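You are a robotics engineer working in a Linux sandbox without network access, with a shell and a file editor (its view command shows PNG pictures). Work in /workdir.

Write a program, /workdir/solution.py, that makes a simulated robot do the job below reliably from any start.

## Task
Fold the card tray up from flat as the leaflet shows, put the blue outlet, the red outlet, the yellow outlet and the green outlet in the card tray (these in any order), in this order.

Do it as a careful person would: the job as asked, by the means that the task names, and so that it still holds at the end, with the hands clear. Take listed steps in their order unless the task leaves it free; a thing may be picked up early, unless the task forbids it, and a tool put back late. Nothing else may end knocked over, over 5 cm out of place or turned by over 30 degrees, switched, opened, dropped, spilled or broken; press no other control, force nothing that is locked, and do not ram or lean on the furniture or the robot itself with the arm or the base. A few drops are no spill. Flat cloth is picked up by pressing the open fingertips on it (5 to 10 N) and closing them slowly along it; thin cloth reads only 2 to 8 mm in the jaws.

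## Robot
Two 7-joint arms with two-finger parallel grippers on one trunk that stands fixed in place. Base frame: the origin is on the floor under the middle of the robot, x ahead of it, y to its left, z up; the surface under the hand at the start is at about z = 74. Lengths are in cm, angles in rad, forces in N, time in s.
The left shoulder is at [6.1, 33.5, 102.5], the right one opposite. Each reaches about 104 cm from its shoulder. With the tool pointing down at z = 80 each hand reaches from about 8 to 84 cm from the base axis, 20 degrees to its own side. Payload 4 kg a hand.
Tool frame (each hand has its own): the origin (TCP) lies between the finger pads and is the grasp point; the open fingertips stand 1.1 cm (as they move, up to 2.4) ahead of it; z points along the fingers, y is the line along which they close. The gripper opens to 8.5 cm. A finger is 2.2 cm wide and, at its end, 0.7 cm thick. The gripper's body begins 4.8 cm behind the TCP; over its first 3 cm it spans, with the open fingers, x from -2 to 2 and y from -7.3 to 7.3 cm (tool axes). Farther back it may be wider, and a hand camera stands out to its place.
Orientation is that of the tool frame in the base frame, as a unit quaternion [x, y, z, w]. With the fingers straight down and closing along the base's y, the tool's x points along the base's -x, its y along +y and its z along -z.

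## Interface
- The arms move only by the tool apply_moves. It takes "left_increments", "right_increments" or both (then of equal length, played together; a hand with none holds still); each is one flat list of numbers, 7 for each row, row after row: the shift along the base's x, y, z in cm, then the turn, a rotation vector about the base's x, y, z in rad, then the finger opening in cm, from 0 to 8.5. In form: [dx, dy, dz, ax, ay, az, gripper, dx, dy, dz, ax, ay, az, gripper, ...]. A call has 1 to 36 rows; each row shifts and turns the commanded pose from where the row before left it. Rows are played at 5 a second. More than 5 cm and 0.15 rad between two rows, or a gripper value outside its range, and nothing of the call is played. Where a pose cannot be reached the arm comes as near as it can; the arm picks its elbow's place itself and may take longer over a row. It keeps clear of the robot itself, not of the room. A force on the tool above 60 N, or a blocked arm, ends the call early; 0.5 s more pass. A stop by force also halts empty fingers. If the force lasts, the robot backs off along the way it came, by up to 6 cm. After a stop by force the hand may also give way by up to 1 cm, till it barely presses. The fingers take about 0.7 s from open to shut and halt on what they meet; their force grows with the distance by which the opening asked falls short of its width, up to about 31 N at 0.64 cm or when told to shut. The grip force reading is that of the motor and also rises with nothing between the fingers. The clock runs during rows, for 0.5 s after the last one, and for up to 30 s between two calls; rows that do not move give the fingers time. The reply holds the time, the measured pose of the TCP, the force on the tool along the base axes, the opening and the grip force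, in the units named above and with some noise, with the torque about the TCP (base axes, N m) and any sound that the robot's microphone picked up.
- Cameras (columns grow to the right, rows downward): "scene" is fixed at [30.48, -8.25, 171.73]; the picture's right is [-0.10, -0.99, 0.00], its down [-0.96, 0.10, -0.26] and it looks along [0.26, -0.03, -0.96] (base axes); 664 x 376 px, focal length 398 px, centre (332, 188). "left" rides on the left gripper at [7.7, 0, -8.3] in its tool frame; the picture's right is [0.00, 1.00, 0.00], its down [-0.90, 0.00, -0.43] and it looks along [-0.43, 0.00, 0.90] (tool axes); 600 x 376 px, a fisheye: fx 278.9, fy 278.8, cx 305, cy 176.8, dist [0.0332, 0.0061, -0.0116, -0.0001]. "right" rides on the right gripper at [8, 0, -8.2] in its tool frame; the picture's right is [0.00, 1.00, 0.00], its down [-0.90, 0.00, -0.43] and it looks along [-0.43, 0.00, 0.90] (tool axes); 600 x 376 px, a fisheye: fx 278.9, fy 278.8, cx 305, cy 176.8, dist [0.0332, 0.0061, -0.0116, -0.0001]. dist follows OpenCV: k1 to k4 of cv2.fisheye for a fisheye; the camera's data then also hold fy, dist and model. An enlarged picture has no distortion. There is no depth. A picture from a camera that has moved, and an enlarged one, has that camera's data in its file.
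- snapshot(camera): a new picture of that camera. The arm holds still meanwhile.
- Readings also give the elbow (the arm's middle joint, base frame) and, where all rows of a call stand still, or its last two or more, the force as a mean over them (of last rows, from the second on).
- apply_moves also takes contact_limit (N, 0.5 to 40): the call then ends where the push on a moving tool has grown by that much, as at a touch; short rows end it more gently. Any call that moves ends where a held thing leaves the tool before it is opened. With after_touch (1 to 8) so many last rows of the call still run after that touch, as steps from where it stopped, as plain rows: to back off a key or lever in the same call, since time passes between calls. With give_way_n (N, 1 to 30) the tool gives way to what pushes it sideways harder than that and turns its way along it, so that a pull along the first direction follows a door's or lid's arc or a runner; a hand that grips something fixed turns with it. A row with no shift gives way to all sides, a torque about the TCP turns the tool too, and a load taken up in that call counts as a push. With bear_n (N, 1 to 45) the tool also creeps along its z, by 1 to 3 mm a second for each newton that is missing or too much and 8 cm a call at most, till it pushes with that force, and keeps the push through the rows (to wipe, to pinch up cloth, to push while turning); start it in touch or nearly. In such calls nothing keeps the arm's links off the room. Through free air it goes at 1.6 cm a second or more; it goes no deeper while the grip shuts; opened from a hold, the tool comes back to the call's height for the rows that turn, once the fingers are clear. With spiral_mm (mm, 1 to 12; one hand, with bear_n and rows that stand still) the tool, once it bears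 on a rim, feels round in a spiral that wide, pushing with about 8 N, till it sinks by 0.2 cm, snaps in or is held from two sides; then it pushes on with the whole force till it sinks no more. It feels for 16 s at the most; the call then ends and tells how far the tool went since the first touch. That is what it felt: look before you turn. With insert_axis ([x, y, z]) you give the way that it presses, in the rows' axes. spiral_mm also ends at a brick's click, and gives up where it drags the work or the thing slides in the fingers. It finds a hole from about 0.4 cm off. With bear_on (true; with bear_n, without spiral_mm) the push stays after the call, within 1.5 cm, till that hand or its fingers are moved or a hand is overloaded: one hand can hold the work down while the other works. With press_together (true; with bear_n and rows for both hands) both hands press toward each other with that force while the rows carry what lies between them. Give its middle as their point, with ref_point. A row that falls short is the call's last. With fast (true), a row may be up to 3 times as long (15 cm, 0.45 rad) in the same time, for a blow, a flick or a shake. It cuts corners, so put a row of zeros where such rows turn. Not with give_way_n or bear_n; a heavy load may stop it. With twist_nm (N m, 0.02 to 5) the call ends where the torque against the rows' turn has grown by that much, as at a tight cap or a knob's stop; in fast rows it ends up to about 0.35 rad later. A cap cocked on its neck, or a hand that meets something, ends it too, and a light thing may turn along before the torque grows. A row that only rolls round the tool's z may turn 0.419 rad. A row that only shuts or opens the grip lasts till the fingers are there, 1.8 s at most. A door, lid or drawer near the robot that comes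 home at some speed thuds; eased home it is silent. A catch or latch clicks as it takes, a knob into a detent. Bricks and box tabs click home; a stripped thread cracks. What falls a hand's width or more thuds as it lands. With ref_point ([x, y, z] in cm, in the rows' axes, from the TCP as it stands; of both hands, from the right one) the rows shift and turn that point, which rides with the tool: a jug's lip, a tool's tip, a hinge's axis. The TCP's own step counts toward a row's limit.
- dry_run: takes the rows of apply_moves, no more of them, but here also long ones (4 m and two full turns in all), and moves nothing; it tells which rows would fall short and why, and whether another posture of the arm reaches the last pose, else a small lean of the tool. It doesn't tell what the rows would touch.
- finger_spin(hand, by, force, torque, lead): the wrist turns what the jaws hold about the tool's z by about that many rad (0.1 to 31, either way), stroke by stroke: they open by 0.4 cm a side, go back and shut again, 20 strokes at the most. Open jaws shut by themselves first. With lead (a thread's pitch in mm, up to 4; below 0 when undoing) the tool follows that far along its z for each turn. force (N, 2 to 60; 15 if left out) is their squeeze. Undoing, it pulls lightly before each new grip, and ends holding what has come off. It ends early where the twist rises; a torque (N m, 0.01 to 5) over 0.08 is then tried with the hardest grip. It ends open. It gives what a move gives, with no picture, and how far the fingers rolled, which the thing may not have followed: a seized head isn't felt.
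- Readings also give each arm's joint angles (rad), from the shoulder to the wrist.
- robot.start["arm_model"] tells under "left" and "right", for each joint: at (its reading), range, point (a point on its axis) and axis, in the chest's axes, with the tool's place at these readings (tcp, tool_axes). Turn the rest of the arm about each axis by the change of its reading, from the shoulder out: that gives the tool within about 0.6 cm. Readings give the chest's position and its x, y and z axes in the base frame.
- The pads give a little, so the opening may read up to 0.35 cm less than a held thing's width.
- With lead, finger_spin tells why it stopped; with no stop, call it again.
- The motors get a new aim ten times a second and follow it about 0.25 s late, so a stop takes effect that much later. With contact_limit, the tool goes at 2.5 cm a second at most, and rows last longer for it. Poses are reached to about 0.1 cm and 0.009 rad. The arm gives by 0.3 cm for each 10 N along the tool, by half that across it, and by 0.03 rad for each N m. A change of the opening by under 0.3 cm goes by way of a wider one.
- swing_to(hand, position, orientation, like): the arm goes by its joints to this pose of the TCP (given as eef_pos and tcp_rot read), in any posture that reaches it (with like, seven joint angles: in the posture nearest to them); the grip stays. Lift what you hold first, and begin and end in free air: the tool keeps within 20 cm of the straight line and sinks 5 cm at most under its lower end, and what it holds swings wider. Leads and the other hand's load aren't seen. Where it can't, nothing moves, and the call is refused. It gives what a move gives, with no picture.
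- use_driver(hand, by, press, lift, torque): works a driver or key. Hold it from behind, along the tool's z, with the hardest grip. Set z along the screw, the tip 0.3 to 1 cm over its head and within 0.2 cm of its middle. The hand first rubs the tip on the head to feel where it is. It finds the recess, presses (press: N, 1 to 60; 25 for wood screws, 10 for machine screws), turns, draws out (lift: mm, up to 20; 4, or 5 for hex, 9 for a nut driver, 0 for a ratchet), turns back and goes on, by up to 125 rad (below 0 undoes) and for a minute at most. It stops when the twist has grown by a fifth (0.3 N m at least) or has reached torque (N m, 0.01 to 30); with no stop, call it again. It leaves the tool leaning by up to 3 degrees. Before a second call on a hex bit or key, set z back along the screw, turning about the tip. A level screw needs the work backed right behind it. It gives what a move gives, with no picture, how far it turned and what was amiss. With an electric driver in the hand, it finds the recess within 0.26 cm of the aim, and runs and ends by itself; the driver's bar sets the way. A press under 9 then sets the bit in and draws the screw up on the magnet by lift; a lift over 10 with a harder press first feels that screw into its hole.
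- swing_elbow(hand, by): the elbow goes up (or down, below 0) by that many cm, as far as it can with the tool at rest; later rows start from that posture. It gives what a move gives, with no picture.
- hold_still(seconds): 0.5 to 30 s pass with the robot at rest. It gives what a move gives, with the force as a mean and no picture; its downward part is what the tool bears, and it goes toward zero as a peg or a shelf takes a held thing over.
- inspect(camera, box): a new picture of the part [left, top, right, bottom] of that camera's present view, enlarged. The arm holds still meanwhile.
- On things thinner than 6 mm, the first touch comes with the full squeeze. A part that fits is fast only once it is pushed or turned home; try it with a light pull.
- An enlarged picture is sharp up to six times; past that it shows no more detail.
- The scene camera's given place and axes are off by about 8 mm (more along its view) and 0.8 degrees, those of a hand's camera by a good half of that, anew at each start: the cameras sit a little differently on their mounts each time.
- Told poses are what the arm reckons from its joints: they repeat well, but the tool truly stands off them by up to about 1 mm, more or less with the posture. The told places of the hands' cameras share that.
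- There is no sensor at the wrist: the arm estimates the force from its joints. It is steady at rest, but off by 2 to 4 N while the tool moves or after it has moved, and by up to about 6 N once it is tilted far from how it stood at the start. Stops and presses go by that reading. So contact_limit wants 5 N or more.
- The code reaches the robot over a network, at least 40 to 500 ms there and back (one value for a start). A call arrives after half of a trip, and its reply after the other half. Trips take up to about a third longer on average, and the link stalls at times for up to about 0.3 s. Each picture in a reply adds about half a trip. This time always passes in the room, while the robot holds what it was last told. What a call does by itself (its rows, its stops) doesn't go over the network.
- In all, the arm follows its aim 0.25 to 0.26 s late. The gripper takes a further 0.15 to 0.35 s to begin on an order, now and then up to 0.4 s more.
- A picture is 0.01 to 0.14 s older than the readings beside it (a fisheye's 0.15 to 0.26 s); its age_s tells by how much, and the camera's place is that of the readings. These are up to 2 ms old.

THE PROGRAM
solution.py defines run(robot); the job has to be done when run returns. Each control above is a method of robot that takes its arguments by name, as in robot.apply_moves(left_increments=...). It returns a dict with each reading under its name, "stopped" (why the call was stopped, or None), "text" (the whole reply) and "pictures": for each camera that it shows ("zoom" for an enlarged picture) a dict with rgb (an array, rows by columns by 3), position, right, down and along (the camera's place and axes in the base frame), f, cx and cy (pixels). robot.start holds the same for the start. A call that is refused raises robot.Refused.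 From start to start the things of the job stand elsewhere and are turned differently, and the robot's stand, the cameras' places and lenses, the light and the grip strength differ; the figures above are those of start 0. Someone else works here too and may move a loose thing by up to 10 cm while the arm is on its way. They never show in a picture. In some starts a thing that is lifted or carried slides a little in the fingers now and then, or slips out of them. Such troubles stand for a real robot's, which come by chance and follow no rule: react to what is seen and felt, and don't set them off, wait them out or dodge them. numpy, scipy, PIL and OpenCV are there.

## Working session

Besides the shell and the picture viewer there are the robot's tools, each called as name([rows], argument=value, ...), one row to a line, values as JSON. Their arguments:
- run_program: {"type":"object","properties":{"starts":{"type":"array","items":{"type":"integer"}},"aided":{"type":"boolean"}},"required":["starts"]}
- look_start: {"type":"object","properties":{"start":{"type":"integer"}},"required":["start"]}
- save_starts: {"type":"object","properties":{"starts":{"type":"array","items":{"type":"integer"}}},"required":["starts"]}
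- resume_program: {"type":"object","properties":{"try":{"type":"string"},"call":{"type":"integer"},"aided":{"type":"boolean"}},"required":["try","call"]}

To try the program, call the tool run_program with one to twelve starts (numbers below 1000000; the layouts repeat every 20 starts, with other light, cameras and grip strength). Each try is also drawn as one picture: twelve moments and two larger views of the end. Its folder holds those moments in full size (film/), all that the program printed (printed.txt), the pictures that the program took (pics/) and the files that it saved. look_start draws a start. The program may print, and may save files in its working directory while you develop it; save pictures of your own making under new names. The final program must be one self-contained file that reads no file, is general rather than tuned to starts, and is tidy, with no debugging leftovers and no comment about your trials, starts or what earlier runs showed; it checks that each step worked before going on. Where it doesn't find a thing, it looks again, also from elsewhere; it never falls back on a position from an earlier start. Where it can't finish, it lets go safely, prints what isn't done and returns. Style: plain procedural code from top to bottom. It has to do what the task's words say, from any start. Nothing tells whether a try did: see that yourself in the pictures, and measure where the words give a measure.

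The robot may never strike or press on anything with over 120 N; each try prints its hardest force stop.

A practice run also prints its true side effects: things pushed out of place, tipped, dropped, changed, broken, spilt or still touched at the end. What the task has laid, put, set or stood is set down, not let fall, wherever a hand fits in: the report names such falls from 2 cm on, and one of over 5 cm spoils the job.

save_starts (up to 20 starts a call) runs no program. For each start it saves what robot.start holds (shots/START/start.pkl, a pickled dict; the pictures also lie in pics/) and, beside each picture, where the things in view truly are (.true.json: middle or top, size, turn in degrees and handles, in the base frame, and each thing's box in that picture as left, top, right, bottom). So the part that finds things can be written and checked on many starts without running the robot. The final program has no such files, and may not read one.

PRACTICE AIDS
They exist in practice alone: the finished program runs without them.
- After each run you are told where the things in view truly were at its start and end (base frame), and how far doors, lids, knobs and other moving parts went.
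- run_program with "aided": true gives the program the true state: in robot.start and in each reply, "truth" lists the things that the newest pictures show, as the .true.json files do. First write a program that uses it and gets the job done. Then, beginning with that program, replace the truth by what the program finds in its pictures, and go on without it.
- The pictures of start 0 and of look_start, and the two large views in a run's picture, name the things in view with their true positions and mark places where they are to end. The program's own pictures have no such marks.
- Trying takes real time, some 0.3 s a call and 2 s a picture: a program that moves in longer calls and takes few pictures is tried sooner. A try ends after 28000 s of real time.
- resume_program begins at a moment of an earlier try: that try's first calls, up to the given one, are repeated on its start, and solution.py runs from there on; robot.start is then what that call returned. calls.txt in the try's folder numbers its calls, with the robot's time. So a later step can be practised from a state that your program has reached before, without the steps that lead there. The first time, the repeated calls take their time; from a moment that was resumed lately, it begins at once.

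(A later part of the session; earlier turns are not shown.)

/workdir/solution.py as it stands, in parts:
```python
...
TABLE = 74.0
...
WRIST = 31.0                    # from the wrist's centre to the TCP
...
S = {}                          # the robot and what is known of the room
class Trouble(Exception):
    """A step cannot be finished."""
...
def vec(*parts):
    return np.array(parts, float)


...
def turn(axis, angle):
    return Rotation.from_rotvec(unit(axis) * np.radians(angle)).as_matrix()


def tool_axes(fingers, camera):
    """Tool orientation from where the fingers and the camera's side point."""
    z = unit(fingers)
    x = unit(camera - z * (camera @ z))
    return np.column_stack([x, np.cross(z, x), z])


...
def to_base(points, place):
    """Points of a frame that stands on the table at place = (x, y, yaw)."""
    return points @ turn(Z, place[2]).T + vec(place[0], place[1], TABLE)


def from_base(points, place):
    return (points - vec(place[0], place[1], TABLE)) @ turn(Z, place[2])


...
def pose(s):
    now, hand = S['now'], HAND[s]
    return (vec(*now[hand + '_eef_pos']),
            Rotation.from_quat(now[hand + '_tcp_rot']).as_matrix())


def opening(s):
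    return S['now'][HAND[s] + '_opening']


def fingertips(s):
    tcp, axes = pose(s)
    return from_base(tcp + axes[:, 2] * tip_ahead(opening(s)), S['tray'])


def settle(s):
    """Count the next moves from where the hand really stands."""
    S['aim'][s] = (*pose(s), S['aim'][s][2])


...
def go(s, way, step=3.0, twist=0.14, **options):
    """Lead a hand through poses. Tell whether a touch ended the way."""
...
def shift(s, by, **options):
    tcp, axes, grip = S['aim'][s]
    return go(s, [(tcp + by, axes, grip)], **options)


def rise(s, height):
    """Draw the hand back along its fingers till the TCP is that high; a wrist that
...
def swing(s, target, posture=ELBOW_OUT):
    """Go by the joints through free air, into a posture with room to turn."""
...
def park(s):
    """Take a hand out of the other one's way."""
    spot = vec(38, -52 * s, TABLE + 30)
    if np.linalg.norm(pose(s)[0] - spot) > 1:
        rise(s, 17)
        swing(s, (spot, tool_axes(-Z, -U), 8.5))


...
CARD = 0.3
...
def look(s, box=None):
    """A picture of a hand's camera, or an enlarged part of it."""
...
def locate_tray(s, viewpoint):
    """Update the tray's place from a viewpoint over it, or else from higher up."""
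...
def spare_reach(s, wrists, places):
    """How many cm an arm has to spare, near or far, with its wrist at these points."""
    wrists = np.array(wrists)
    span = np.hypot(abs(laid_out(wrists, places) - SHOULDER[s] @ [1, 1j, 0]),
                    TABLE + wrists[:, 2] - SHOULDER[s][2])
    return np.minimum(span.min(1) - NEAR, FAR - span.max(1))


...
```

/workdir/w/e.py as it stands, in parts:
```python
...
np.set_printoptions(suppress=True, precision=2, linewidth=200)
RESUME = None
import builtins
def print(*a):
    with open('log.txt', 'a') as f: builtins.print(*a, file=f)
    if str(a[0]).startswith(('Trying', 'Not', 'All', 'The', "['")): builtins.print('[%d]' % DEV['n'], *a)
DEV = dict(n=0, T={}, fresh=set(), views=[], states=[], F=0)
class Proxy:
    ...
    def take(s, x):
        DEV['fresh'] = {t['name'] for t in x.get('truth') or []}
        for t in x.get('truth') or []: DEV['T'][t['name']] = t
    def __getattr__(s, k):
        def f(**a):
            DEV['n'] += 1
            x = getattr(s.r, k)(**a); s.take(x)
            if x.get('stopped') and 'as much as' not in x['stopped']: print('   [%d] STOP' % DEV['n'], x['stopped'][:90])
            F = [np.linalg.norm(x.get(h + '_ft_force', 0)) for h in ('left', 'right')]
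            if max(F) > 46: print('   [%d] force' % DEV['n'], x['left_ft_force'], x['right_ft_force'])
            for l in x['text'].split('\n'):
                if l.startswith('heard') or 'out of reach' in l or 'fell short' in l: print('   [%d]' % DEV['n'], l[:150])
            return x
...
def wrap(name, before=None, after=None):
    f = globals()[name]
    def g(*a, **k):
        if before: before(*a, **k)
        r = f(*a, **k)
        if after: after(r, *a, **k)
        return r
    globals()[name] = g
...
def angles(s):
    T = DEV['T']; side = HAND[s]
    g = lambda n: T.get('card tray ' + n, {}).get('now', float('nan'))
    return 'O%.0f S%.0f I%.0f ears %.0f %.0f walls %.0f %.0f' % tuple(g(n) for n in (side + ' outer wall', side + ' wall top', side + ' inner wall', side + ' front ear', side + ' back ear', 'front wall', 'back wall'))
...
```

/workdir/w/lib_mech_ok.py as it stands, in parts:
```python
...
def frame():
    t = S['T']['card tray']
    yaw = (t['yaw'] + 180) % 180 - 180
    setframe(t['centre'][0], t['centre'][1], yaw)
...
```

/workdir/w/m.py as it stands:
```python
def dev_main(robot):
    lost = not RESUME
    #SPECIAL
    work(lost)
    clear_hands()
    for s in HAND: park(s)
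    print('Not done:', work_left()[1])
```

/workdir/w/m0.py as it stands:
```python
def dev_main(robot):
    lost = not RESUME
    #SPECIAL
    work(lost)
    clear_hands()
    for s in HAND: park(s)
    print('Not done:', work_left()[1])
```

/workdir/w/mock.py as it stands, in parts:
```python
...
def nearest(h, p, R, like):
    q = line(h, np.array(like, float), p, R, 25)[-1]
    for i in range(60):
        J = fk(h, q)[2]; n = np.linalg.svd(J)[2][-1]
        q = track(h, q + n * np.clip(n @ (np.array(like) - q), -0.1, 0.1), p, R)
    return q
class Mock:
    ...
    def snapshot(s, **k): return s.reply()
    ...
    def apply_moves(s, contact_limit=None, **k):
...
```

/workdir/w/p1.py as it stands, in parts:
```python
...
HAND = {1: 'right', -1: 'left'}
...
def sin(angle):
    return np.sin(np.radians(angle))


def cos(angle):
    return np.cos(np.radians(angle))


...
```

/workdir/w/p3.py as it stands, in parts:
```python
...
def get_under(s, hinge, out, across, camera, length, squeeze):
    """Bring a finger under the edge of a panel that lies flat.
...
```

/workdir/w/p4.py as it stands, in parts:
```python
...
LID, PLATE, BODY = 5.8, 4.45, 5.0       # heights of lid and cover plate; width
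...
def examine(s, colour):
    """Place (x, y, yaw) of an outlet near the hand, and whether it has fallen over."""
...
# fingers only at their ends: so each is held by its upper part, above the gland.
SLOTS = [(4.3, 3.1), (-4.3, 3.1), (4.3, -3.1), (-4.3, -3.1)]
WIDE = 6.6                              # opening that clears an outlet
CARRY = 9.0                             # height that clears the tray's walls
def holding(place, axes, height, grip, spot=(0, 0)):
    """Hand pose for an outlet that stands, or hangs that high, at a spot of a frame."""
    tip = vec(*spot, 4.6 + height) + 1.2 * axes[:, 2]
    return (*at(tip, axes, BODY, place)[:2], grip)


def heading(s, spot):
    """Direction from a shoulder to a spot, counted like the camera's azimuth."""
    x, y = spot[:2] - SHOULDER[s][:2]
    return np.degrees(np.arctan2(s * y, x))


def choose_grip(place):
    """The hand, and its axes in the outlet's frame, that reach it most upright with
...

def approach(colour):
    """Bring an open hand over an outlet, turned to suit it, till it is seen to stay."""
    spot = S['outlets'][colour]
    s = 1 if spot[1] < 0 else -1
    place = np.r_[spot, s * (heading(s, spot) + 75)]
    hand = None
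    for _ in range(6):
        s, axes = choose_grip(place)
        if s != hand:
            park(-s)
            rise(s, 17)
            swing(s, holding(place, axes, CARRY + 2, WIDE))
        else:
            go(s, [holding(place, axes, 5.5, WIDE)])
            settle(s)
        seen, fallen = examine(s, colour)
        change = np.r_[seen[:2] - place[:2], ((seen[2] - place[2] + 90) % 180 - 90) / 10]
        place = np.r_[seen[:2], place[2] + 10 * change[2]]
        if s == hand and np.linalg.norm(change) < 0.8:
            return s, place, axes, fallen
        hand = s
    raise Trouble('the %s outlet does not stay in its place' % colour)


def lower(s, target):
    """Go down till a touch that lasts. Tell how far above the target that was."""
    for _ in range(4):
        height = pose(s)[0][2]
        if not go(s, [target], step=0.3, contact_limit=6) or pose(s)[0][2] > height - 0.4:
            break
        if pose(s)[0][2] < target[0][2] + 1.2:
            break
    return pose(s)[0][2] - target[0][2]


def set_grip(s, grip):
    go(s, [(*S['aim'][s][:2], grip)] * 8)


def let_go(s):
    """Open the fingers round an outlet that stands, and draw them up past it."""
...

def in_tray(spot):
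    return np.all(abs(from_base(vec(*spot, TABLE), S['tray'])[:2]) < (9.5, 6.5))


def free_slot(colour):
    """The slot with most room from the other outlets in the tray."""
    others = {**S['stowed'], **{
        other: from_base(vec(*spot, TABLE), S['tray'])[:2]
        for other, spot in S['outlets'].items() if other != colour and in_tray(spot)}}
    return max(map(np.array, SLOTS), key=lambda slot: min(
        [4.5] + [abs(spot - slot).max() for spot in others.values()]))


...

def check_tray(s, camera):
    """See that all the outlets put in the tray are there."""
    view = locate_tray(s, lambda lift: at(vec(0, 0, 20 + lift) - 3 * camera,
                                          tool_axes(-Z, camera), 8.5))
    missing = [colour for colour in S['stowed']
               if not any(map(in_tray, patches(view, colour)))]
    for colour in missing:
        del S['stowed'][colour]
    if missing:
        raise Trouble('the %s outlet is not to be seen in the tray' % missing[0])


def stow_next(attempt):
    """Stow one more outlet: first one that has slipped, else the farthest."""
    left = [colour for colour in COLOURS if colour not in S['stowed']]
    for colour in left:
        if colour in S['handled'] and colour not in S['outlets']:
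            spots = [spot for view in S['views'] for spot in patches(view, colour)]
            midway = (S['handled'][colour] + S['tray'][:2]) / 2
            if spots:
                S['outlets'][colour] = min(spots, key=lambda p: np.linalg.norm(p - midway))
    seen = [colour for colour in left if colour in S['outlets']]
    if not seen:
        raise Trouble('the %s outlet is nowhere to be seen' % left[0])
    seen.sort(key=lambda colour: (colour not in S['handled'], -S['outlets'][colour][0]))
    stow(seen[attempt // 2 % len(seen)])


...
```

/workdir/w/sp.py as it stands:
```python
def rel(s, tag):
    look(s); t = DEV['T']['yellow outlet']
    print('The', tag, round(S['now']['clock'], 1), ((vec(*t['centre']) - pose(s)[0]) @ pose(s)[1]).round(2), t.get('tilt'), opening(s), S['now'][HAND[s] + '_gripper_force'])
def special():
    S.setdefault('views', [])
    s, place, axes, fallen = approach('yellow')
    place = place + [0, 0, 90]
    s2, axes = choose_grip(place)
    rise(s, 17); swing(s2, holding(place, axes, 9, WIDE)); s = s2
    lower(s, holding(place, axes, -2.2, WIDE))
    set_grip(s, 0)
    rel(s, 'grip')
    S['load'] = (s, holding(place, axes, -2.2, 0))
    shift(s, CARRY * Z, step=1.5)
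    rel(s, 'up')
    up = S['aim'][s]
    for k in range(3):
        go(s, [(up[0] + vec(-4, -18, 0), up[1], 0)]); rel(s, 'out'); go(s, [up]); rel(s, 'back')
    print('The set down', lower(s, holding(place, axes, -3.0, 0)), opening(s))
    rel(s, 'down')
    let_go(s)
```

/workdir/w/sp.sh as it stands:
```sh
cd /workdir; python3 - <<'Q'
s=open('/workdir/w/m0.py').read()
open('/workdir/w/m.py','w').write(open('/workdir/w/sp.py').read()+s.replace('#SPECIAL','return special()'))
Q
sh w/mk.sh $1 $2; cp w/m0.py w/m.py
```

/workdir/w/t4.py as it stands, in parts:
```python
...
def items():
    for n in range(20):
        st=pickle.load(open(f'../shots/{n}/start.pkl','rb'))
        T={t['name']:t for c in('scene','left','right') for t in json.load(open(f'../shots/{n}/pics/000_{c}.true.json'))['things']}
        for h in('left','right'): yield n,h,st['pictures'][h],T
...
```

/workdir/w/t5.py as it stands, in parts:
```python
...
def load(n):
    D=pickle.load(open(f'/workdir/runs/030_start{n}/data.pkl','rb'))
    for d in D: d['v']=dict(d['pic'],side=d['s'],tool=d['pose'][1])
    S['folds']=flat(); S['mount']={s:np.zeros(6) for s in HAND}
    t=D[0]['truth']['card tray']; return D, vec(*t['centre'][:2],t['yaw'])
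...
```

```bash
cd /workdir; cp w/p4.py w/p4_v1.py; python3 - <<'P'
s=open('w/p4.py').read()
a=s.index("def approach(colour):"); b=s.index("def lower(s, target):")
s=s[:a]+'''def approach(colour, across):
    """Bring an open hand over an outlet, turned to suit it, till it is seen to stay."""
    spot = S['outlets'][colour]
    s = 1 if spot[1] < 0 else -1
    place = np.r_[spot, s * (heading(s, spot) + 75)]
    hand = None
    for _ in range(6):
        s, axes = choose_grip(place)
        if s != hand:
            park(-s)
            rise(s, 17)
            swing(s, holding(place, axes, CARRY + 2, WIDE))
        else:
            go(s, [holding(place, axes, 5.5, WIDE)])
            settle(s)
        seen, fallen = examine(s, colour)
        twist = (seen[2] + 90 * across - place[2] + 90) % 180 - 90
        change = np.r_[seen[:2] - place[:2], twist / 10]
        place = np.r_[seen[:2], place[2] + twist]
        if s == hand and np.linalg.norm(change) < 0.8:
            return s, place, axes, fallen
        hand = s
    raise Trouble('the %s outlet does not stay in its place' % colour)


'''+s[b:]
a=s.index("def free_slot(colour):"); b=s.index("def check_tray(s, camera):")
s=s[:a]+'''def on_tray(spot):
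    """A spot of the table in the tray frame."""
    return from_base(vec(*spot, TABLE), S['tray'])[:2]


def in_tray(spot):
    return np.all(abs(on_tray(spot)) < (9.5, 6.5))


def pick_up(colour):
    """Grip an outlet along its gland, or else across it, and lift it. Gives the hand,
    its axes to the outlet, how much higher than usual it holds, and whether across."""
    for across, play in product((False, True), (1.6, 0.7)):
        s, place, axes, fallen = approach(colour, across)
        width = LID if fallen and across else BODY
        extra = 0.4 * fallen            # on its side, its gland may lie that much higher
        go(s, [holding(place, axes, 4.5, width + play)])
        if lower(s, holding(place, axes, extra, width + play)) < 0.6:
            break
        rise(s, 17)
    else:
        raise Trouble('the fingers do not pass down beside the %s outlet' % colour)
    S['handled'][colour] = place[:2]
    set_grip(s, 0)
    if abs(opening(s) - width) > 0.6:
        raise Trouble('the %s outlet is not squarely between the fingers' % colour)
    S['load'] = (s, holding(place, axes, extra, 0))
    shift(s, CARRY * Z, step=1.5)
    # The pads have set the outlet square to them.
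    return s, tool_axes(axes[:, 2] * [0, 1, 1], axes[:, 0] * [0, 1, 1]), extra, across


def free_spot(s, axes, colour, spots, room):
    """The first of some spots of the tray frame that has that much room from the other
    outlets and is within a hand's reach."""
    others = {**S['stowed'], **{other: on_tray(spot) for other, spot in S['outlets'].items()
                                if other != colour}}
    for spot in map(np.array, spots):
        wrists = [vec(*spot, 5 + height) - WRIST * axes[:, 2] for height in (0, CARRY)]
        if (all(abs(spot - other).max() > room for other in others.values())
                and spare_reach(s, wrists, S['tray'][None])[0] > -1):
            return spot
    return None


def stow(colour):
    """Put an outlet in a slot, the front row first so that none is carried over another.
    One that this grip or hand cannot bring there is set down behind the tray."""
    s, axes, extra, across = pick_up(colour)
    axes = max((axes, turn(Z, 180) @ axes), key=lambda axes: np.sum(
        turn(Z, S['tray'][2]) @ axes * pose(s)[1]))
    side = 1 if fingertips(s)[0] > 0 else -1
    slots = [(u * side, v) for v in (-SLOT[1], SLOT[1]) for u in (SLOT[0], -SLOT[0])]
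    spot = None if across else free_spot(s, axes, colour, slots, 4.5)
    if spot is None:
        middle = on_tray((S['tray'][0] + 15, S['tray'][1] / 5))[0]
        row = [(middle + u, 15) for u in sorted(range(-24, 25, 2), key=abs)]
        spot = free_spot(s, axes, colour, row, 9)
        if spot is None:
            raise Trouble('there is no room to set the %s outlet down' % colour)
    else:
        locate_tray(s, lambda lift: holding(S['tray'], axes, extra + CARRY + lift, 0, spot))
    go(s, [holding(S['tray'], axes, extra + CARRY, 0, spot)], step=2)
    if abs(opening(s) - BODY) > 1.2:
        raise Trouble('the %s outlet is no longer in the fingers' % colour)
    if lower(s, holding(S['tray'], axes, extra + CARD - 0.9, 0, spot)) > 2.8:
        raise Trouble('the %s outlet meets something on its way down' % colour)
    let_go(s)
    S['outlets'][colour] = to_base(vec(*spot, 0), S['tray'])[:2]
    if not in_tray(S['outlets'][colour]):
        raise Trouble('the %s outlet needs a new grip' % colour)
    S['stowed'][colour] = spot
    del S['outlets'][colour]
    check_tray(s, V * np.sign(axes[1, 0]))


'''+s[b:]
s=s.replace('''def in_tray(spot):
    return np.all(abs(from_base(vec(*spot, TABLE), S['tray'])[:2]) < (9.5, 6.5))


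''','')
s=s.replace("SLOTS = [(4.3, 3.1), (-4.3, 3.1), (4.3, -3.1), (-4.3, -3.1)]","SLOT = (4.3, 3.1)")
s=s.replace("else the farthest.","else the nearest.").replace("(colour not in S['handled'], -S['outlets'][colour][0])","(colour not in S['handled'], S['outlets'][colour][0])")
open('w/p4.py','w').write(s)

e=open('w/e.py').read()
if 'DROP' not in e:
    e=e.replace("RESUME = None\n","RESUME = None\nDROP = 0\n")
    e=e.replace("""            x = getattr(s.r, k)(**a); s.take(x)
""","""            x = dev_drop(s.r, a) if k == 'apply_moves' and DROP else None
            x = x or getattr(s.r, k)(**a); s.take(x)
""")
    e+='''
def dev_drop(r, a):
    """Open the fingers somewhere on the way, once for each outlet."""
    if not S.get('load') or DEV.get('colour') in DEV.setdefault('dropped', set()): return None
    rng = DEV.setdefault('rng', np.random.default_rng(int(abs(S['tray'][0]) * 1e4) + DROP))
    key = [k for k in a if k.endswith('increments')][0]; rows = np.array(a[key]).reshape(-1, 7)
    travel = np.linalg.norm(rows[:, :2].sum(0))
    if 'contact_limit' in a: k = rng.integers(0, 8)
    elif travel > 6 and rng.random() < 0.8: k = max(len(rows) - 1 - rng.integers(0, 5), 0)
    else: return None
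    DEV['dropped'].add(DEV['colour'])
    rows = rows[:k + 4].copy(); rows[k:, 6] = 7
    r.apply_moves(**{key: rows.ravel().tolist()})
    x = r.apply_moves(**{key: [0.0] * 35}); DEV['n'] += 1
    x['stopped'] = 'stopped in row %d: the held thing left the tool' % (k + 1)
    print('   DROP', DEV['colour'], 'lowering' if 'contact_limit' in a else 'row %d of %d' % (k, len(a[key]) // 7), from_base(vec(*x[key.split('_')[0] + '_eef_pos']), S['tray']).round(1))
    return x
def landed(colour):
    DEV['colour'] = colour; t = DEV['T'].get(colour + ' outlet')
    if t and colour in S['handled']: print('   LANDED', colour, from_base(vec(*t['centre']), S['tray']).round(1), 'yaw %.0f' % (t['yaw'] - S['tray'][2]), 'tilt', t.get('tilt'))
wrap('stow', before=landed)
'''
    open('w/e.py','w').write(e)
P
cat > w/mk.sh <<'P'
cd /workdir
if [ "$1" = final ]; then cat w/p[1-4].py > solution.py; else cat w/p[1-4].py w/e.py w/m.py > solution.py; fi
if [ -n "$2" ]; then python3 - $1 $2 <<'Q'
import pickle,sys,base64,glob
st=[x for x in pickle.load(open(glob.glob('runs/%s*/dev.pkl'%sys.argv[1])[0],'rb'))['states'] if x[0]==int(sys.argv[2])][-1]
print(st[:2]); open('solution.py','a').write('\nRESUME=(%d,%r)\n'%(st[0],base64.b64encode(st[2]).decode()))
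Q
fi
if [ -n "$DROP" ]; then echo "DROP=$DROP" >> solution.py; fi
python3 -c "import ast;ast.parse(open('solution.py').read())"
P
sed -n '/^def holding/,/^def stow_next/p' w/p4.py | grep -n "in_tray" ; DROP=1 sh w/mk.sh; tail -2 solution.py
```

```text
83:def in_tray(spot):
147:    if not in_tray(S['outlets'][colour]):
159:               if not any(map(in_tray, patches(view, colour)))]
    print('Not done:', work_left()[1])
DROP=1
```

run_program(starts=[78,66,73,80], aided=true)

```text
start 78: the program ran to its end; ended at 1384 s after 590 calls; force stops 0; side effects: tested was dropped, not set down; tested was dropped, not set down; red outlet was let fall 7 cm into its place; yellow outlet was let fall 7 cm into its place; picture: runs/046_start78/film.png
truly, at the start (base frame, cm): card tray middle [43.1, 20.0, 74.1], turned -95.0 degrees; blue outlet middle [61.5, 11.5, 76.9], turned -46.0 degrees; card tray inside top [43.5, 19.9, 74.3], turned -95.0 degrees; red outlet middle [62.4, 23.1, 76.9], turned 80.0 degrees; yellow outlet middle [60.2, 32.9, 76.9], turned -5.0 degrees; green outlet middle [63.8, -11.6, 76.9], turned 26.0 degrees; card tray left outer wall middle [44.4, 34.2, 74.1], turned to 0.0 degrees (shut 90.0, open 0.0); card tray left wall top middle [44.8, 37.9, 74.1], turned to 0.0 degrees (shut 90.0, open 0.0); card tray left inner wall middle [45.1, 41.5, 74.1], turned to 0.0 degrees (shut 90.0, open 0.0); card tray left back ear middle [54.3, 32.5, 74.1], turned to 0.0 degrees (shut 90.0, open 0.0); card tray left front ear middle [34.5, 34.3, 74.1], turned to 0.0 degrees (shut 90.0, open 0.0); card tray right inner wall middle [41.1, -1.6, 74.1], turned to 0.0 degrees (shut 90.0, open 0.0); card tray right wall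 top middle [41.4, 2.1, 74.1], turned to 0.0 degrees (shut 90.0, open 0.0); card tray right outer wall middle [41.8, 5.8, 74.1], turned to 0.0 degrees (shut 90.0, open 0.0); card tray back wall middle [53.1, 19.0, 74.1], turned to 0.0 degrees (shut 90.0, open 0.0); card tray right front ear middle [32.0, 7.5, 74.1], turned to 0.0 degrees (shut 90.0, open 0.0)
truly, at the end (base frame, cm): card tray middle [40.9, 27.8, 74.1], turned -99.0 degrees; blue outlet middle [42.9, 22.5, 77.2], turned -9.0 degrees; card tray inside top [41.3, 27.7, 74.3], turned -99.0 degrees; red outlet middle [37.0, 24.9, 77.2], turned 171.0 degrees; yellow outlet middle [38.4, 32.1, 77.2], turned -10.0 degrees; green outlet middle [44.6, 31.1, 77.2], turned -10.0 degrees; card tray left wall top middle [42.6, 38.2, 81.0], turned to 89.0 degrees (shut 90.0, open 0.0); card tray left front ear middle [38.8, 38.8, 77.6], turned to 89.6 degrees (shut 90.0, open 0.0); card tray left outer wall middle [42.7, 38.5, 77.6], turned to 89.6 degrees (shut 90.0, open 0.0); card tray left inner wall middle [42.5, 37.8, 77.6], turned to 90.4 degrees (shut 90.0, open 0.0); lamp barrel middle [50.4, -48.5, 75.6], turned -90.0 degrees; frosted lens middle [50.4, -57.5, 75.2], turned -90.0 degrees; glare ring middle [50.4, -66.5, 74.9], turned -90.0 degrees; card tray front wall middle [34.1, 28.9, 77.6], turned to 85.9 degrees (shut 90.0, open 0.0); card tray back wall middle [47.6, 26.7, 77.6], turned to 86.9 degrees (shut 90.0, open 0.0); heat sink middle [62.4, -55.5, 75.2], turned -90.0 degrees
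truly, parts that move: card tray left outer wall turns from 90 (shut) to 0 (open) degrees: 0 at the start, 0 to 90.4 on the way, 89.6 at the end; card tray left wall top turns from 90 (shut) to 0 (open) degrees: 0 at the start, 0 to 98.2 on the way, 89 at the end; card tray left inner wall turns from 90 (shut) to 0 (open) degrees: 0 at the start, 0 to 109.4 on the way, 90.4 at the end; card tray left back ear turns from 90 (shut) to 0 (open) degrees: 0 at the start, -42.7 to 145.2 on the way, 89.6 at the end; card tray left front ear turns from 90 (shut) to 0 (open) degrees: 0 at the start, -27.2 to 146.5 on the way, 89.6 at the end; card tray right inner wall turns from 90 (shut) to 0 (open) degrees: 0 at the start, 0 to 109 on the way, 94 at the end; card tray right wall top turns from 90 (shut) to 0 (open) degrees: 0 at the start, 0 to 96.6 on the way, 85.4 at the end; card tray right outer wall turns from 90 (shut) to 0 (open) degrees: 0 at the start, 0 to 90.4 on the way, 89.6 at the end
[346] Trying again, since the outlet slipped out of the fingers
[379] Trying again, since the outlet slipped out of the fingers
[412] Trying again, since the outlet slipped out of the fingers
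[493] Trying again, since the outlet slipped out of the fingers
[550] Trying again, since the outlet slipped out of the fingers
[590] Not done: []

start 66: the program ran to its end; ended at 1248 s after 558 calls; force stops 0; side effects: tested was dropped, not set down; tested was dropped, not set down; tested was dropped, not set down; blue outlet was let fall 6 cm into its place; red outlet was let fall 7 cm into its place; green outlet was let fall 8 cm into its place; picture: runs/046_start66/film.png
truly, at the start (base frame, cm): card tray middle [45.7, 18.7, 74.1], turned -106.0 degrees; blue outlet middle [64.6, 22.2, 76.9], turned -6.0 degrees; card tray inside top [46.0, 18.6, 74.3], turned -106.0 degrees; red outlet middle [64.4, 3.9, 76.9], turned -172.0 degrees; yellow outlet middle [68.4, -17.6, 76.9], turned -116.0 degrees; green outlet middle [63.2, -7.9, 76.9], turned -159.0 degrees; card tray left wall top middle [50.5, 36.0, 74.1], turned to 0.0 degrees (shut 90.0, open 0.0); card tray left outer wall middle [49.5, 32.4, 74.1], turned to 0.0 degrees (shut 90.0, open 0.0); card tray left inner wall middle [51.5, 39.6, 74.1], turned to 0.0 degrees (shut 90.0, open 0.0); card tray left front ear middle [39.8, 34.4, 74.1], turned to 0.0 degrees (shut 90.0, open 0.0); card tray left back ear middle [58.9, 29.0, 74.1], turned to 0.0 degrees (shut 90.0, open 0.0); card tray front wall middle [36.0, 21.4, 74.1], turned to 0.0 degrees (shut 90.0, open 0.0); card tray back wall middle [55.4, 16.0, 74.1], turned to 0.0 degrees (shut 90.0, open 0.0); card tray right inner wall middle [39.8, -2.2, 74.1], turned to 0.0 degrees (shut 90.0, open 0.0); card tray right wall top middle [40.8, 1.4, 74.1], turned to 0.0 degrees (shut 90.0, open 0.0); card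 tray right back ear middle [51.6, 3.0, 74.1], turned to 0.0 degrees (shut 90.0, open 0.0)
truly, at the end (base frame, cm): card tray middle [43.8, 17.4, 74.1], turned -105.0 degrees; blue outlet middle [41.5, 21.7, 77.2], turned -15.0 degrees; card tray inside top [44.1, 17.3, 74.3], turned -105.0 degrees; red outlet middle [45.7, 13.3, 77.2], turned 166.0 degrees; yellow outlet middle [47.9, 21.3, 76.8], turned -1.0 degrees; green outlet middle [39.8, 14.9, 77.2], turned 165.0 degrees; lamp barrel middle [55.4, -48.5, 75.6], turned -90.0 degrees; frosted lens middle [55.4, -57.5, 75.2], turned -90.0 degrees; card tray left wall top middle [46.4, 27.6, 81.0], turned to 88.4 degrees (shut 90.0, open 0.0); card tray left front ear middle [42.7, 28.5, 77.6], turned to 89.5 degrees (shut 90.0, open 0.0); card tray left outer wall middle [46.5, 27.9, 77.6], turned to 89.6 degrees (shut 90.0, open 0.0); glare ring middle [55.4, -66.5, 74.9], turned -90.0 degrees; card tray left inner wall middle [46.3, 27.2, 77.6], turned to 91.0 degrees (shut 90.0, open 0.0); card tray left back ear middle [50.2, 26.6, 77.6], turned to 89.5 degrees (shut 90.0, open 0.0); heat sink middle [67.4, -55.5, 75.2], turned -90.0 degrees; card tray front wall middle [37.1, 19.1, 77.6], turned to 85.9 degrees (shut 90.0, open 0.0)
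truly, parts that move: card tray left wall top turns from 90 (shut) to 0 (open) degrees: 0 at the start, -0.1 to 97.5 on the way, 88.4 at the end; card tray left outer wall turns from 90 (shut) to 0 (open) degrees: 0 at the start, 0 to 90.4 on the way, 89.6 at the end; card tray left inner wall turns from 90 (shut) to 0 (open) degrees: 0 at the start, -0.1 to 109.1 on the way, 91 at the end; card tray left front ear turns from 90 (shut) to 0 (open) degrees: 0 at the start, -27.8 to 145.7 on the way, 89.5 at the end; card tray left back ear turns from 90 (shut) to 0 (open) degrees: 0 at the start, -27.9 to 143.6 on the way, 89.5 at the end; card tray front wall turns from 90 (shut) to 0 (open) degrees: 0 at the start, 0 to 146.5 on the way, 85.9 at the end; card tray back wall turns from 90 (shut) to 0 (open) degrees: 0 at the start, 0 to 147 on the way, 85.9 at the end; card tray right inner wall turns from 90 (shut) to 0 (open) degrees: 0 at the start, 0 to 108.6 on the way, 93.8 at the end
[334] Trying again, since the outlet slipped out of the fingers
[389] Trying again, since the outlet slipped out of the fingers
[445] Trying again, since the outlet slipped out of the fingers
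[502] Trying again, since the outlet slipped out of the fingers
[558] Not done: []

start 73: the program ran to its end; ended at 1021 s after 403 calls; force stops 1, the hardest at 60 N; side effects: none; picture: runs/046_start73/film.png
truly, at the start (base frame, cm): card tray middle [37.9, -0.8, 74.1], turned -96.0 degrees; blue outlet middle [65.1, 19.7, 76.9], turned -180.0 degrees; card tray inside top [38.3, -0.8, 74.3], turned -96.0 degrees; red outlet middle [59.6, 5.5, 76.9], turned 179.0 degrees; yellow outlet middle [64.3, -6.5, 76.9], turned 89.0 degrees; green outlet middle [63.0, -20.0, 76.9], turned -9.0 degrees; card tray left back ear middle [49.1, 11.7, 74.1], turned to 0.0 degrees (shut 90.0, open 0.0); card tray right back ear middle [46.4, -15.2, 74.1], turned to 0.0 degrees (shut 90.0, open 0.0); card tray left wall top middle [39.6, 17.1, 74.1], turned to 0.0 degrees (shut 90.0, open 0.0); card tray left inner wall middle [40.0, 20.8, 74.1], turned to 0.0 degrees (shut 90.0, open 0.0); card tray left outer wall middle [39.3, 13.4, 74.1], turned to 0.0 degrees (shut 90.0, open 0.0); card tray right inner wall middle [35.7, -22.4, 74.1], turned to 0.0 degrees (shut 90.0, open 0.0); card tray right wall top middle [36.1, -18.7, 74.1], turned to 0.0 degrees (shut 90.0, open 0.0); card tray right outer wall middle [36.5, -15.0, 74.1], turned to 0.0 degrees (shut 90.0, open 0.0); card tray back wall middle [47.9, -1.8, 74.1], turned to 0.0 degrees (shut 90.0, open 0.0); card tray left front ear middle [29.3, 13.6, 74.1], turned to 0.0 degrees (shut 90.0, open 0.0)
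truly, at the end (base frame, cm): card tray middle [39.4, 5.2, 74.1], turned -90.0 degrees; blue outlet middle [65.1, 19.7, 76.9], turned -180.0 degrees; card tray inside top [39.8, 5.2, 74.3], turned -90.0 degrees; red outlet middle [59.6, 5.5, 76.9], turned 179.0 degrees; yellow outlet middle [64.3, -6.5, 76.9], turned 89.0 degrees; green outlet middle [63.0, -20.0, 76.9], turned -9.0 degrees; lamp barrel middle [50.4, -63.5, 75.6], turned -90.0 degrees; frosted lens middle [50.4, -72.5, 75.2], turned -90.0 degrees; card tray left inner wall middle [39.4, 26.8, 74.2], turned to -0.0 degrees (shut 90.0, open 0.0); card tray left wall top middle [39.4, 23.2, 74.2], turned to 0.0 degrees (shut 90.0, open 0.0); heat sink middle [62.4, -70.5, 75.2], turned -90.0 degrees; glare ring middle [50.4, -81.5, 74.9], turned -90.0 degrees; card tray left outer wall middle [39.4, 19.4, 74.2], turned to 0.1 degrees (shut 90.0, open 0.0); card tray left front ear middle [35.6, 16.0, 77.5], turned to 84.3 degrees (shut 90.0, open 0.0); card tray left back ear middle [43.6, 15.9, 77.8], turned to 84.7 degrees (shut 90.0, open 0.0)
truly, parts that move: card tray left back ear turns from 90 (shut) to 0 (open) degrees: 0 at the start, -27.9 to 145.4 on the way, 84.7 at the end; card tray right back ear turns from 90 (shut) to 0 (open) degrees: 0 at the start, -27.9 to 145.4 on the way, 84.9 at the end; card tray left wall top turns from 90 (shut) to 0 (open) degrees: 0 at the start, 0 to 0 on the way, 0 at the end; card tray left inner wall turns from 90 (shut) to 0 (open) degrees: 0 at the start, 0 to 0 on the way, -0 at the end; card tray left outer wall turns from 90 (shut) to 0 (open) degrees: 0 at the start, 0 to 0.2 on the way, 0.1 at the end; card tray right inner wall turns from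 90 (shut) to 0 (open) degrees: 0 at the start, 0 to 23.2 on the way, 7.2 at the end; card tray right wall top turns from 90 (shut) to 0 (open) degrees: 0 at the start, 0 to 39.8 on the way, 15.6 at the end; card tray right outer wall turns from 90 (shut) to 0 (open) degrees: 0 at the start, 0 to 17.3 on the way, 4.2 at the end
[239] Trying again, since the end flap did not come up
[269] Trying again, since the right hand was stopped: stopped in row 4 (left hand): the force on the tool passed its limit at 60 N (the readings are from after the stop); the commanded pose is now the measured one
[314] Trying again, since the floor is not pinned at the right spot
[369] Trying again, since the end flap did not come up
[396] Trying again, since the floor is not pinned at the right spot
[403] Not done: ['fold the end', 'fold the end', 'put in the blue outlet', 'put in the red outlet', 'put in the yellow outlet', 'put in the green outlet']

start 80: the program ran to its end; ended at 1428 s after 625 calls; force stops 0; side effects: tested was dropped, not set down; tested was dropped, not set down; tested was dropped, not set down; blue outlet was let fall 8 cm into its place; red outlet was let fall 6 cm into its place; green outlet was let fall 9 cm into its place; picture: runs/046_start80/film.png
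truly, at the start (base frame, cm): card tray middle [49.2, -6.3, 74.1], turned -57.0 degrees; blue outlet middle [69.3, 11.7, 76.9], turned -44.0 degrees; card tray inside top [49.5, -6.0, 74.3], turned -57.0 degrees; red outlet middle [70.5, -10.8, 76.9], turned -93.0 degrees; yellow outlet middle [72.0, -19.6, 76.9], turned 168.0 degrees; green outlet middle [73.7, -30.9, 76.9], turned -110.0 degrees; card tray right front ear middle [48.2, -23.0, 74.1], turned to 0.0 degrees (shut 90.0, open 0.0); card tray right outer wall middle [57.0, -18.2, 74.1], turned to 0.0 degrees (shut 90.0, open 0.0); card tray right wall top middle [59.0, -21.3, 74.1], turned to 0.0 degrees (shut 90.0, open 0.0); card tray right inner wall middle [61.0, -24.4, 74.1], turned to 0.0 degrees (shut 90.0, open 0.0); card tray front wall middle [40.7, -11.8, 74.1], turned to 0.0 degrees (shut 90.0, open 0.0); card tray left outer wall middle [41.4, 5.7, 74.1], turned to 0.0 degrees (shut 90.0, open 0.0); card tray right back ear middle [64.9, -12.2, 74.1], turned to 0.0 degrees (shut 90.0, open 0.0); card tray left back ear middle [50.1, 10.5, 74.1], turned to 0.0 degrees (shut 90.0, open 0.0); card tray left wall top middle [39.4, 8.8, 74.1], turned to 0.0 degrees (shut 90.0, open 0.0); card tray left inner wall middle [37.3, 11.9, 74.1], turned to 0.0 degrees (shut 90.0, open 0.0)
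truly, at the end (base frame, cm): card tray middle [49.4, 0.9, 74.1], turned -74.0 degrees; blue outlet middle [45.4, 3.3, 77.2], turned 16.0 degrees; card tray inside top [49.8, 1.0, 74.3], turned -74.0 degrees; red outlet middle [47.2, -3.5, 77.2], turned -164.0 degrees; yellow outlet middle [53.3, -1.9, 77.2], turned -164.0 degrees; green outlet middle [50.9, 6.3, 77.2], turned -164.0 degrees; lamp barrel middle [60.4, -63.5, 75.6], turned -90.0 degrees; frosted lens middle [60.4, -72.5, 75.2], turned -90.0 degrees
truly, parts that move: card tray right front ear turns from 90 (shut) to 0 (open) degrees: 0 at the start, -27.9 to 143.7 on the way, 89.6 at the end; card tray right outer wall turns from 90 (shut) to 0 (open) degrees: 0 at the start, 0 to 90.4 on the way, 89.6 at the end; card tray right wall top turns from 90 (shut) to 0 (open) degrees: 0 at the start, 0 to 97.6 on the way, 86.7 at the end; card tray right inner wall turns from 90 (shut) to 0 (open) degrees: 0 at the start, 0 to 109.6 on the way, 92.7 at the end; card tray front wall turns from 90 (shut) to 0 (open) degrees: 0 at the start, 0 to 147 on the way, 85.9 at the end; card tray left outer wall turns from 90 (shut) to 0 (open) degrees: 0 at the start, 0 to 90.4 on the way, 89.6 at the end; card tray right back ear turns from 90 (shut) to 0 (open) degrees: 0 at the start, -30 to 145.4 on the way, 89.6 at the end; card tray left back ear turns from 90 (shut) to 0 (open) degrees: 0 at the start, -30 to 144.5 on the way, 89.6 at the end
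[128] Trying again, since the long wall stands at only 0 degrees
[355] Trying again, since the tabs are not in their slots
[418] Trying again, since the outlet slipped out of the fingers
[475] Trying again, since the outlet slipped out of the fingers
[530] Trying again, since the outlet slipped out of the fingers
[585] Trying again, since the outlet slipped out of the fingers
[625] Not done: []
```

```bash
cd /workdir; for n in 78 66 80; do echo == $n; grep -E "DROP|LANDED|lower|Trying|STOP|reach" runs/046_start$n/log.txt | grep -v "outlet slipped" | cut -c1-90 | sed 's/\[[-0-9., ]*\]$//' | tr '\n' ';' | tr -s ' '; echo; done; cut -c1-170 runs/046_start73/log.txt | sed -n '8,200p'
```

```text
== 78
 [344] lower 0.01 g6.64 ; [346] STOP stopped in row 6 (left hand): the held thing left the tool; the commanded po; LANDED yellow [-8.9 18.2 2.9] yaw 100 tilt 0; [371] lower 0.01 g6.64 ; DROP yellow lowering ; [379] STOP stopped in row 2: the held thing left the tool; [404] lower -0.02 g6.64 ; DROP red lowering ; [412] STOP stopped in row 4: the held thing left the tool; LANDED yellow [-3.7 -2.9 3.2] yaw 90 tilt 0; [437] lower -0.01 g6.60 ; [444] lower 0.63 g5.00 ; LANDED red [ 3.7 -3.3 3.2] yaw 276 tilt 0; [463] lower 0.03 g6.60 ; [470] lower 0.67 g5.00 ; [489] lower -0.01 g6.60 ; DROP blue row 7 of 8 ; [493] STOP stopped in row 8: the held thing left the tool; LANDED blue [4.6 2.7 3.2] yaw 91 tilt 0; [518] lower 0.01 g6.60 ; [525] lower 0.69 g5.00 ; [546] lower -0.09 g6.60 ; DROP green row 8 of 11 ; [550] STOP stopped in row 9: the held thing left the tool; LANDED green [22.3 17.3 2.9] yaw 98 tilt 0; [575] lower 0.00 g6.60 ; [582] lower 0.96 g5.00 ;
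== 66
 [330] lower -0.06 g6.64 ; DROP green row 9 of 11 ; [334] STOP stopped in row 10: the held thing left the tool; LANDED green [ 5. -0.7 3.2] yaw 265 tilt 0; [359] lower -0.01 g6.64 ; [366] lower 0.65 g4.99 ; [385] lower -0.11 g6.64 ; DROP blue row 5 of 8 ; [389] STOP stopped in row 6: the held thing left the tool; LANDED blue [-5. 0.7 3.2] yaw 89 tilt 0; [415] lower -0.01 g6.60 ; [422] lower 0.64 g4.99 ; [441] lower 0.01 g6.64 ; DROP red row 6 of 7 ; [445] STOP stopped in row 7: the held thing left the tool; LANDED red [3.4 2.6 3.2] yaw 272 tilt 0; [470] lower 0.06 g6.60 ; [477] lower 0.65 g4.99 ; [498] lower -0.06 g6.60 ; DROP yellow row 11 of 15 ; [502] STOP stopped in row 12: the held thing left the tool; LANDED yellow [-3.2 11.4 2.5] yaw 142 tilt 90; [543] lower 0.07 g6.64 ; [550] lower 0.97 g4.99 ;
== 80
Trying again, since the long wall stands at only 0 degrees; [130] STOP stopped in row 2 (right hand): the held thing left the tool; the commanded p;Trying again, since the tabs are not in their slots; [414] lower -0.08 g6.60 ; DROP blue row 6 of 9 ; [418] STOP stopped in row 7: the held thing left the tool; LANDED blue [-3.6 -0.2 3.2] yaw 83 tilt 0; [443] lower 0.05 g6.60 ; [450] lower 0.67 g5.00 ; [471] lower -0.07 g6.65 ; DROP red row 7 of 9 ; [475] STOP stopped in row 8: the held thing left the tool; LANDED red [ 3.7 -3. 3.2] yaw -85 tilt 0; [500] lower 0.01 g6.65 ; [507] lower 0.64 g5.00 ; [526] lower 0.01 g6.65 ; DROP yellow row 4 of 9 ; [530] STOP stopped in row 5: the held thing left the tool; LANDED yellow [ 9.8 13.4 2.9] yaw -88 tilt 0; [555] lower -0.05 g6.65 ; [562] lower 0.85 g5.00 ; [581] lower -0.01 g6.60 ; DROP green row 14 of 15 ; [585] STOP stopped in row 15: the held thing left the tool; LANDED green [-4.2 3.4 3.2] yaw -88 tilt 0; [610] lower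 -0.07 g6.65 ; [617] lower 0.56 g5.00 ;
== [81] t=161 fold_wall(1, 1, 0.6)
  see+1 [38.3, -0.9, -95.0] err[0.09, 0.1, -0.0] LFE=-13 RFE=-13
  see+1 [38.3, -0.9, -95.0] err[0.11, 0.08, -0.02] FW=87 LFE=-13 RFE=-13
   pinned [-2.5  -3.07  0.3 ] [-0.1, 1.1, -1.1, 2.1, 1.4, 0.6, -1.8]
  see+1 [38.3, -1.1, -95.4] err[0.11, 0.07, -0.39] BW=87 FW=87 LBE=-13 LFE=-13 RBE=-13 RFE=-13
   angle ('wall', 1) 84
== [114] t=244 fold_ears(1,)
  see+1 [38.2, -1.0, -95.1] err[0.05, 0.12, -0.09] LBE=-13 LFE=-13 RBE=-13 RFE=-13
  see+1 [38.2, -1.0, -95.3] err[0.1, 0.13, -0.3] BW=87 FW=87 LBE=-13 LFE=-13 RBE=-13 RFE=-13
   pinned [-4.05 -0.02  0.66] [-0.0, 0.8, -0.7, 2.1, 0.6, 0.3, -2.5]
  see+1 [38.4, -1.2, -95.6] err[0.16, 0.04, -0.58] BW=83 FW=83 LBE=-13 LFE=-13 RBE=86 RFE=84
   angle ('ear', 1, -1) 85
   angle ('ear', 1, 1) 85
== [148] t=349 fold_ears(-1,)
  see-1 [38.3, -1.3, -95.6] err[0.07, -0.14, -0.65] LBE=-13 LFE=-13 RBE=86 RFE=84
  see-1 [38.3, -1.3, -95.5] err[0.11, -0.15, -0.55] BW=83 FW=83 LBE=-13 LFE=-13 RBE=86 RFE=84
   pinned [ 4.01 -0.12  0.66] [0.1, 0.7, -0.5, 2.2, 0.5, 0.1, -2.6]
  see-1 [38.4, -1.2, -95.3] err[0.04, -0.13, -0.35] BW=82 FW=83 LBE=85 LFE=85 RBE=86 RFE=84
   angle ('ear', -1, -1) 85
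   angle ('ear', -1, 1) 85
  see+1 [38.5, -1.1, -95.3] err[0.08, 0.02, -0.31] LBE=85 LFE=85 RBE=86 RFE=84
   pinch 0.28
  see+1 [38.8, 4.7, -90.6] err[0.15, 0.1, -0.55] LBE=85 LFE=85 RBE=85 RFE=84
== [199] t=494 close_end(1, 0.6699999999999999)
  see+1 [38.8, 4.7, -90.6] err[0.18, 0.12, -0.63] LBE=85 LFE=85 RBE=85 RFE=84
  see+1 [38.8, 4.7, -90.6] err[0.18, 0.12, -0.63] BW=82 FW=88 LBE=85 LFE=84 RBE=85 RFE=84
   pinned [-4.08 -0.    0.63] [-0.1, 0.8, -0.7, 2.2, 0.6, 0.2, -2.5]
   pinch 0.32
   pinch 0.32
  see+1 [38.8, 4.7, -90.6] err[0.15, 0.07, -0.57] BW=88 FW=88 LBE=85 LFE=84 RBE=85 RFE=84
== [224] t=545 raise_end(1, 0.6699999999999999)
   angle ('end', 1) 0
Trying again, since the end flap did not come up
   [241] STOP stopped in row 3 (left hand): the held thing left the tool; the commanded pose is now the 
== [254] t=629 close_end(1, 0.8200000000000001)
  see+1 [39.0, 3.8, -90.9] err[0.18, -0.84, -0.88] LBE=85 LFE=84 RBE=85 RFE=84 RIW=7 ROW=4 RWT=16
  see+1 [39.6, 3.8, -93.5] err[0.76, -0.83, -3.46] BW=88 FW=88 LBE=85 LFE=84 RBE=85 RFE=84 RIW=7 RWT=16
   pinned [-3.92 -0.78  0.62] [-0.1, 0.8, -0.7, 2.1, 0.5, 0.2, -2.4]
   [269] STOP stopped in row 4 (left hand): the force on the tool passed its limit at 60 N (the readings
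Trying again, since the right hand was stopped: stopped in row 4 (left hand): the force on the tool passed its limit at 60 N (the readings are from after the stop); the c
  see+1 [39.7, 3.3, -95.6] err[0.76, -0.86, -3.63] LBE=85 LFE=84 RBE=85 RFE=84 RIW=7 ROW=4 RWT=16
   pinch 0.28
  see+1 [39.2, 4.4, -89.7] err[-0.04, -0.81, 0.34] LBE=85 LFE=84 RBE=85 RFE=84 RIW=7 ROW=5 RWT=16
== [302] t=751 close_end(1, 0.52)
  see+1 [40.0, 4.4, -93.7] err[0.82, -0.78, -3.69] LBE=85 LFE=84 RBE=85 RFE=84 RIW=7 ROW=5 RWT=16
  see+1 [39.1, 4.4, -89.6] err[-0.08, -0.75, 0.42] BW=87 FW=88 LBE=85 LFE=84 RBE=85 RFE=84 RIW=7 RWT=16
Trying again, since the floor is not pinned at the right spot
   [316] STOP stopped in row 3 (left hand): the held thing left the tool; the commanded pose is now the 
== [329] t=826 close_end(1, 0.6699999999999999)
  see+1 [39.6, 4.4, -91.8] err[0.35, -0.92, -1.84] LBE=85 LFE=84 RBE=85 RFE=84 RIW=7 ROW=5 RWT=16
  see+1 [40.0, 4.5, -93.8] err[0.83, -0.72, -3.79] BW=82 FW=88 LBE=85 LFE=84 RBE=85 RFE=84 RIW=7 RWT=16
   pinned [-3.92 -0.56  0.63] [-0.1, 0.8, -0.7, 2.1, 0.5, 0.2, -2.4]
   pinch 0.41
   pinch 0.41
  see+1 [39.6, 4.4, -91.4] err[0.33, -0.81, -1.35] BW=88 FW=88 LBE=85 LFE=84 RBE=85 RFE=84 RIW=7 RWT=16
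== [354] t=877 raise_end(1, 0.6699999999999999)
   angle ('end', 1) 0
Trying again, since the end flap did not come up
   [371] STOP stopped in row 3 (left hand): the held thing left the tool; the commanded pose is now the 
== [384] t=962 close_end(1, 0.8200000000000001)
  see+1 [40.3, 4.3, -94.1] err[0.91, -0.89, -4.11] LBE=85 LFE=84 RBE=85 RFE=84 RIW=7 ROW=4 RWT=16
  see+1 [39.4, 4.4, -90.0] err[0.02, -0.77, -0.02] BW=88 FW=88 LBE=85 LFE=84 RBE=85 RFE=84 RIW=7 RWT=16
Trying again, since the floor is not pinned at the right spot
   [398] STOP stopped in row 3 (left hand): the held thing left the tool; the commanded pose is now the 
Not done: ['fold the end', 'fold the end', 'put in the blue outlet', 'put in the red outlet', 'put in the yellow outlet', 'put in the green outlet']
```

```bash
cd /workdir
cat > w/sp.py <<'P'
def tr(s, tag=''):
    look(-s) if 0 else None
    x = S['robot'].snapshot(camera='scene')
    print('The', tag, fingertips(s).round(1)[[0, 2]], 'F', (vec(*S['now'][HAND[s] + '_ft_force']) @ turn(Z, S['tray'][2])).round(0)[[0, 2]], angles(s))
def special():
    s = 1
    finger, roll = get_under(s, vec(18.2 * s, 4.7, 0), s * U, -V, -s * U, 6.72, 0.67)
    tr(s)
    for a in (4, 7, 10, 15, 20, 25, 30, 35, 40, 50):
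        bend = min(0.7 * a, 14)
        along, last = np.interp(a, [62, 75], [6.4, 4.6]), a + 2 * bend
        reach = (6.8 * cos(a) + 0.75 * cos(a + bend) + along * cos(last)
                 + 0.15 * sin(last) - np.interp(a, [4, 15], [7.8, 7.5]))
        height = (6.8 * sin(a) + 0.75 * sin(a + bend) + along * sin(last)
                  - np.interp(a, [10, 50, 62, 75], [1, 1.8, 1.8, 0]))
        go(s, [finger(reach, height, np.interp(a, [20, 50], [-5, 0]), np.interp(a, [10, 50], [roll, 0]))], step=0.5)
        tr(s, 'a%d u%.1f z%.1f' % (a, reach + 18.2, height))
P
sh w/sp.sh 046_start73 224
```

```text
(224, 'raise_end(1, 0.6699999999999999)')
```

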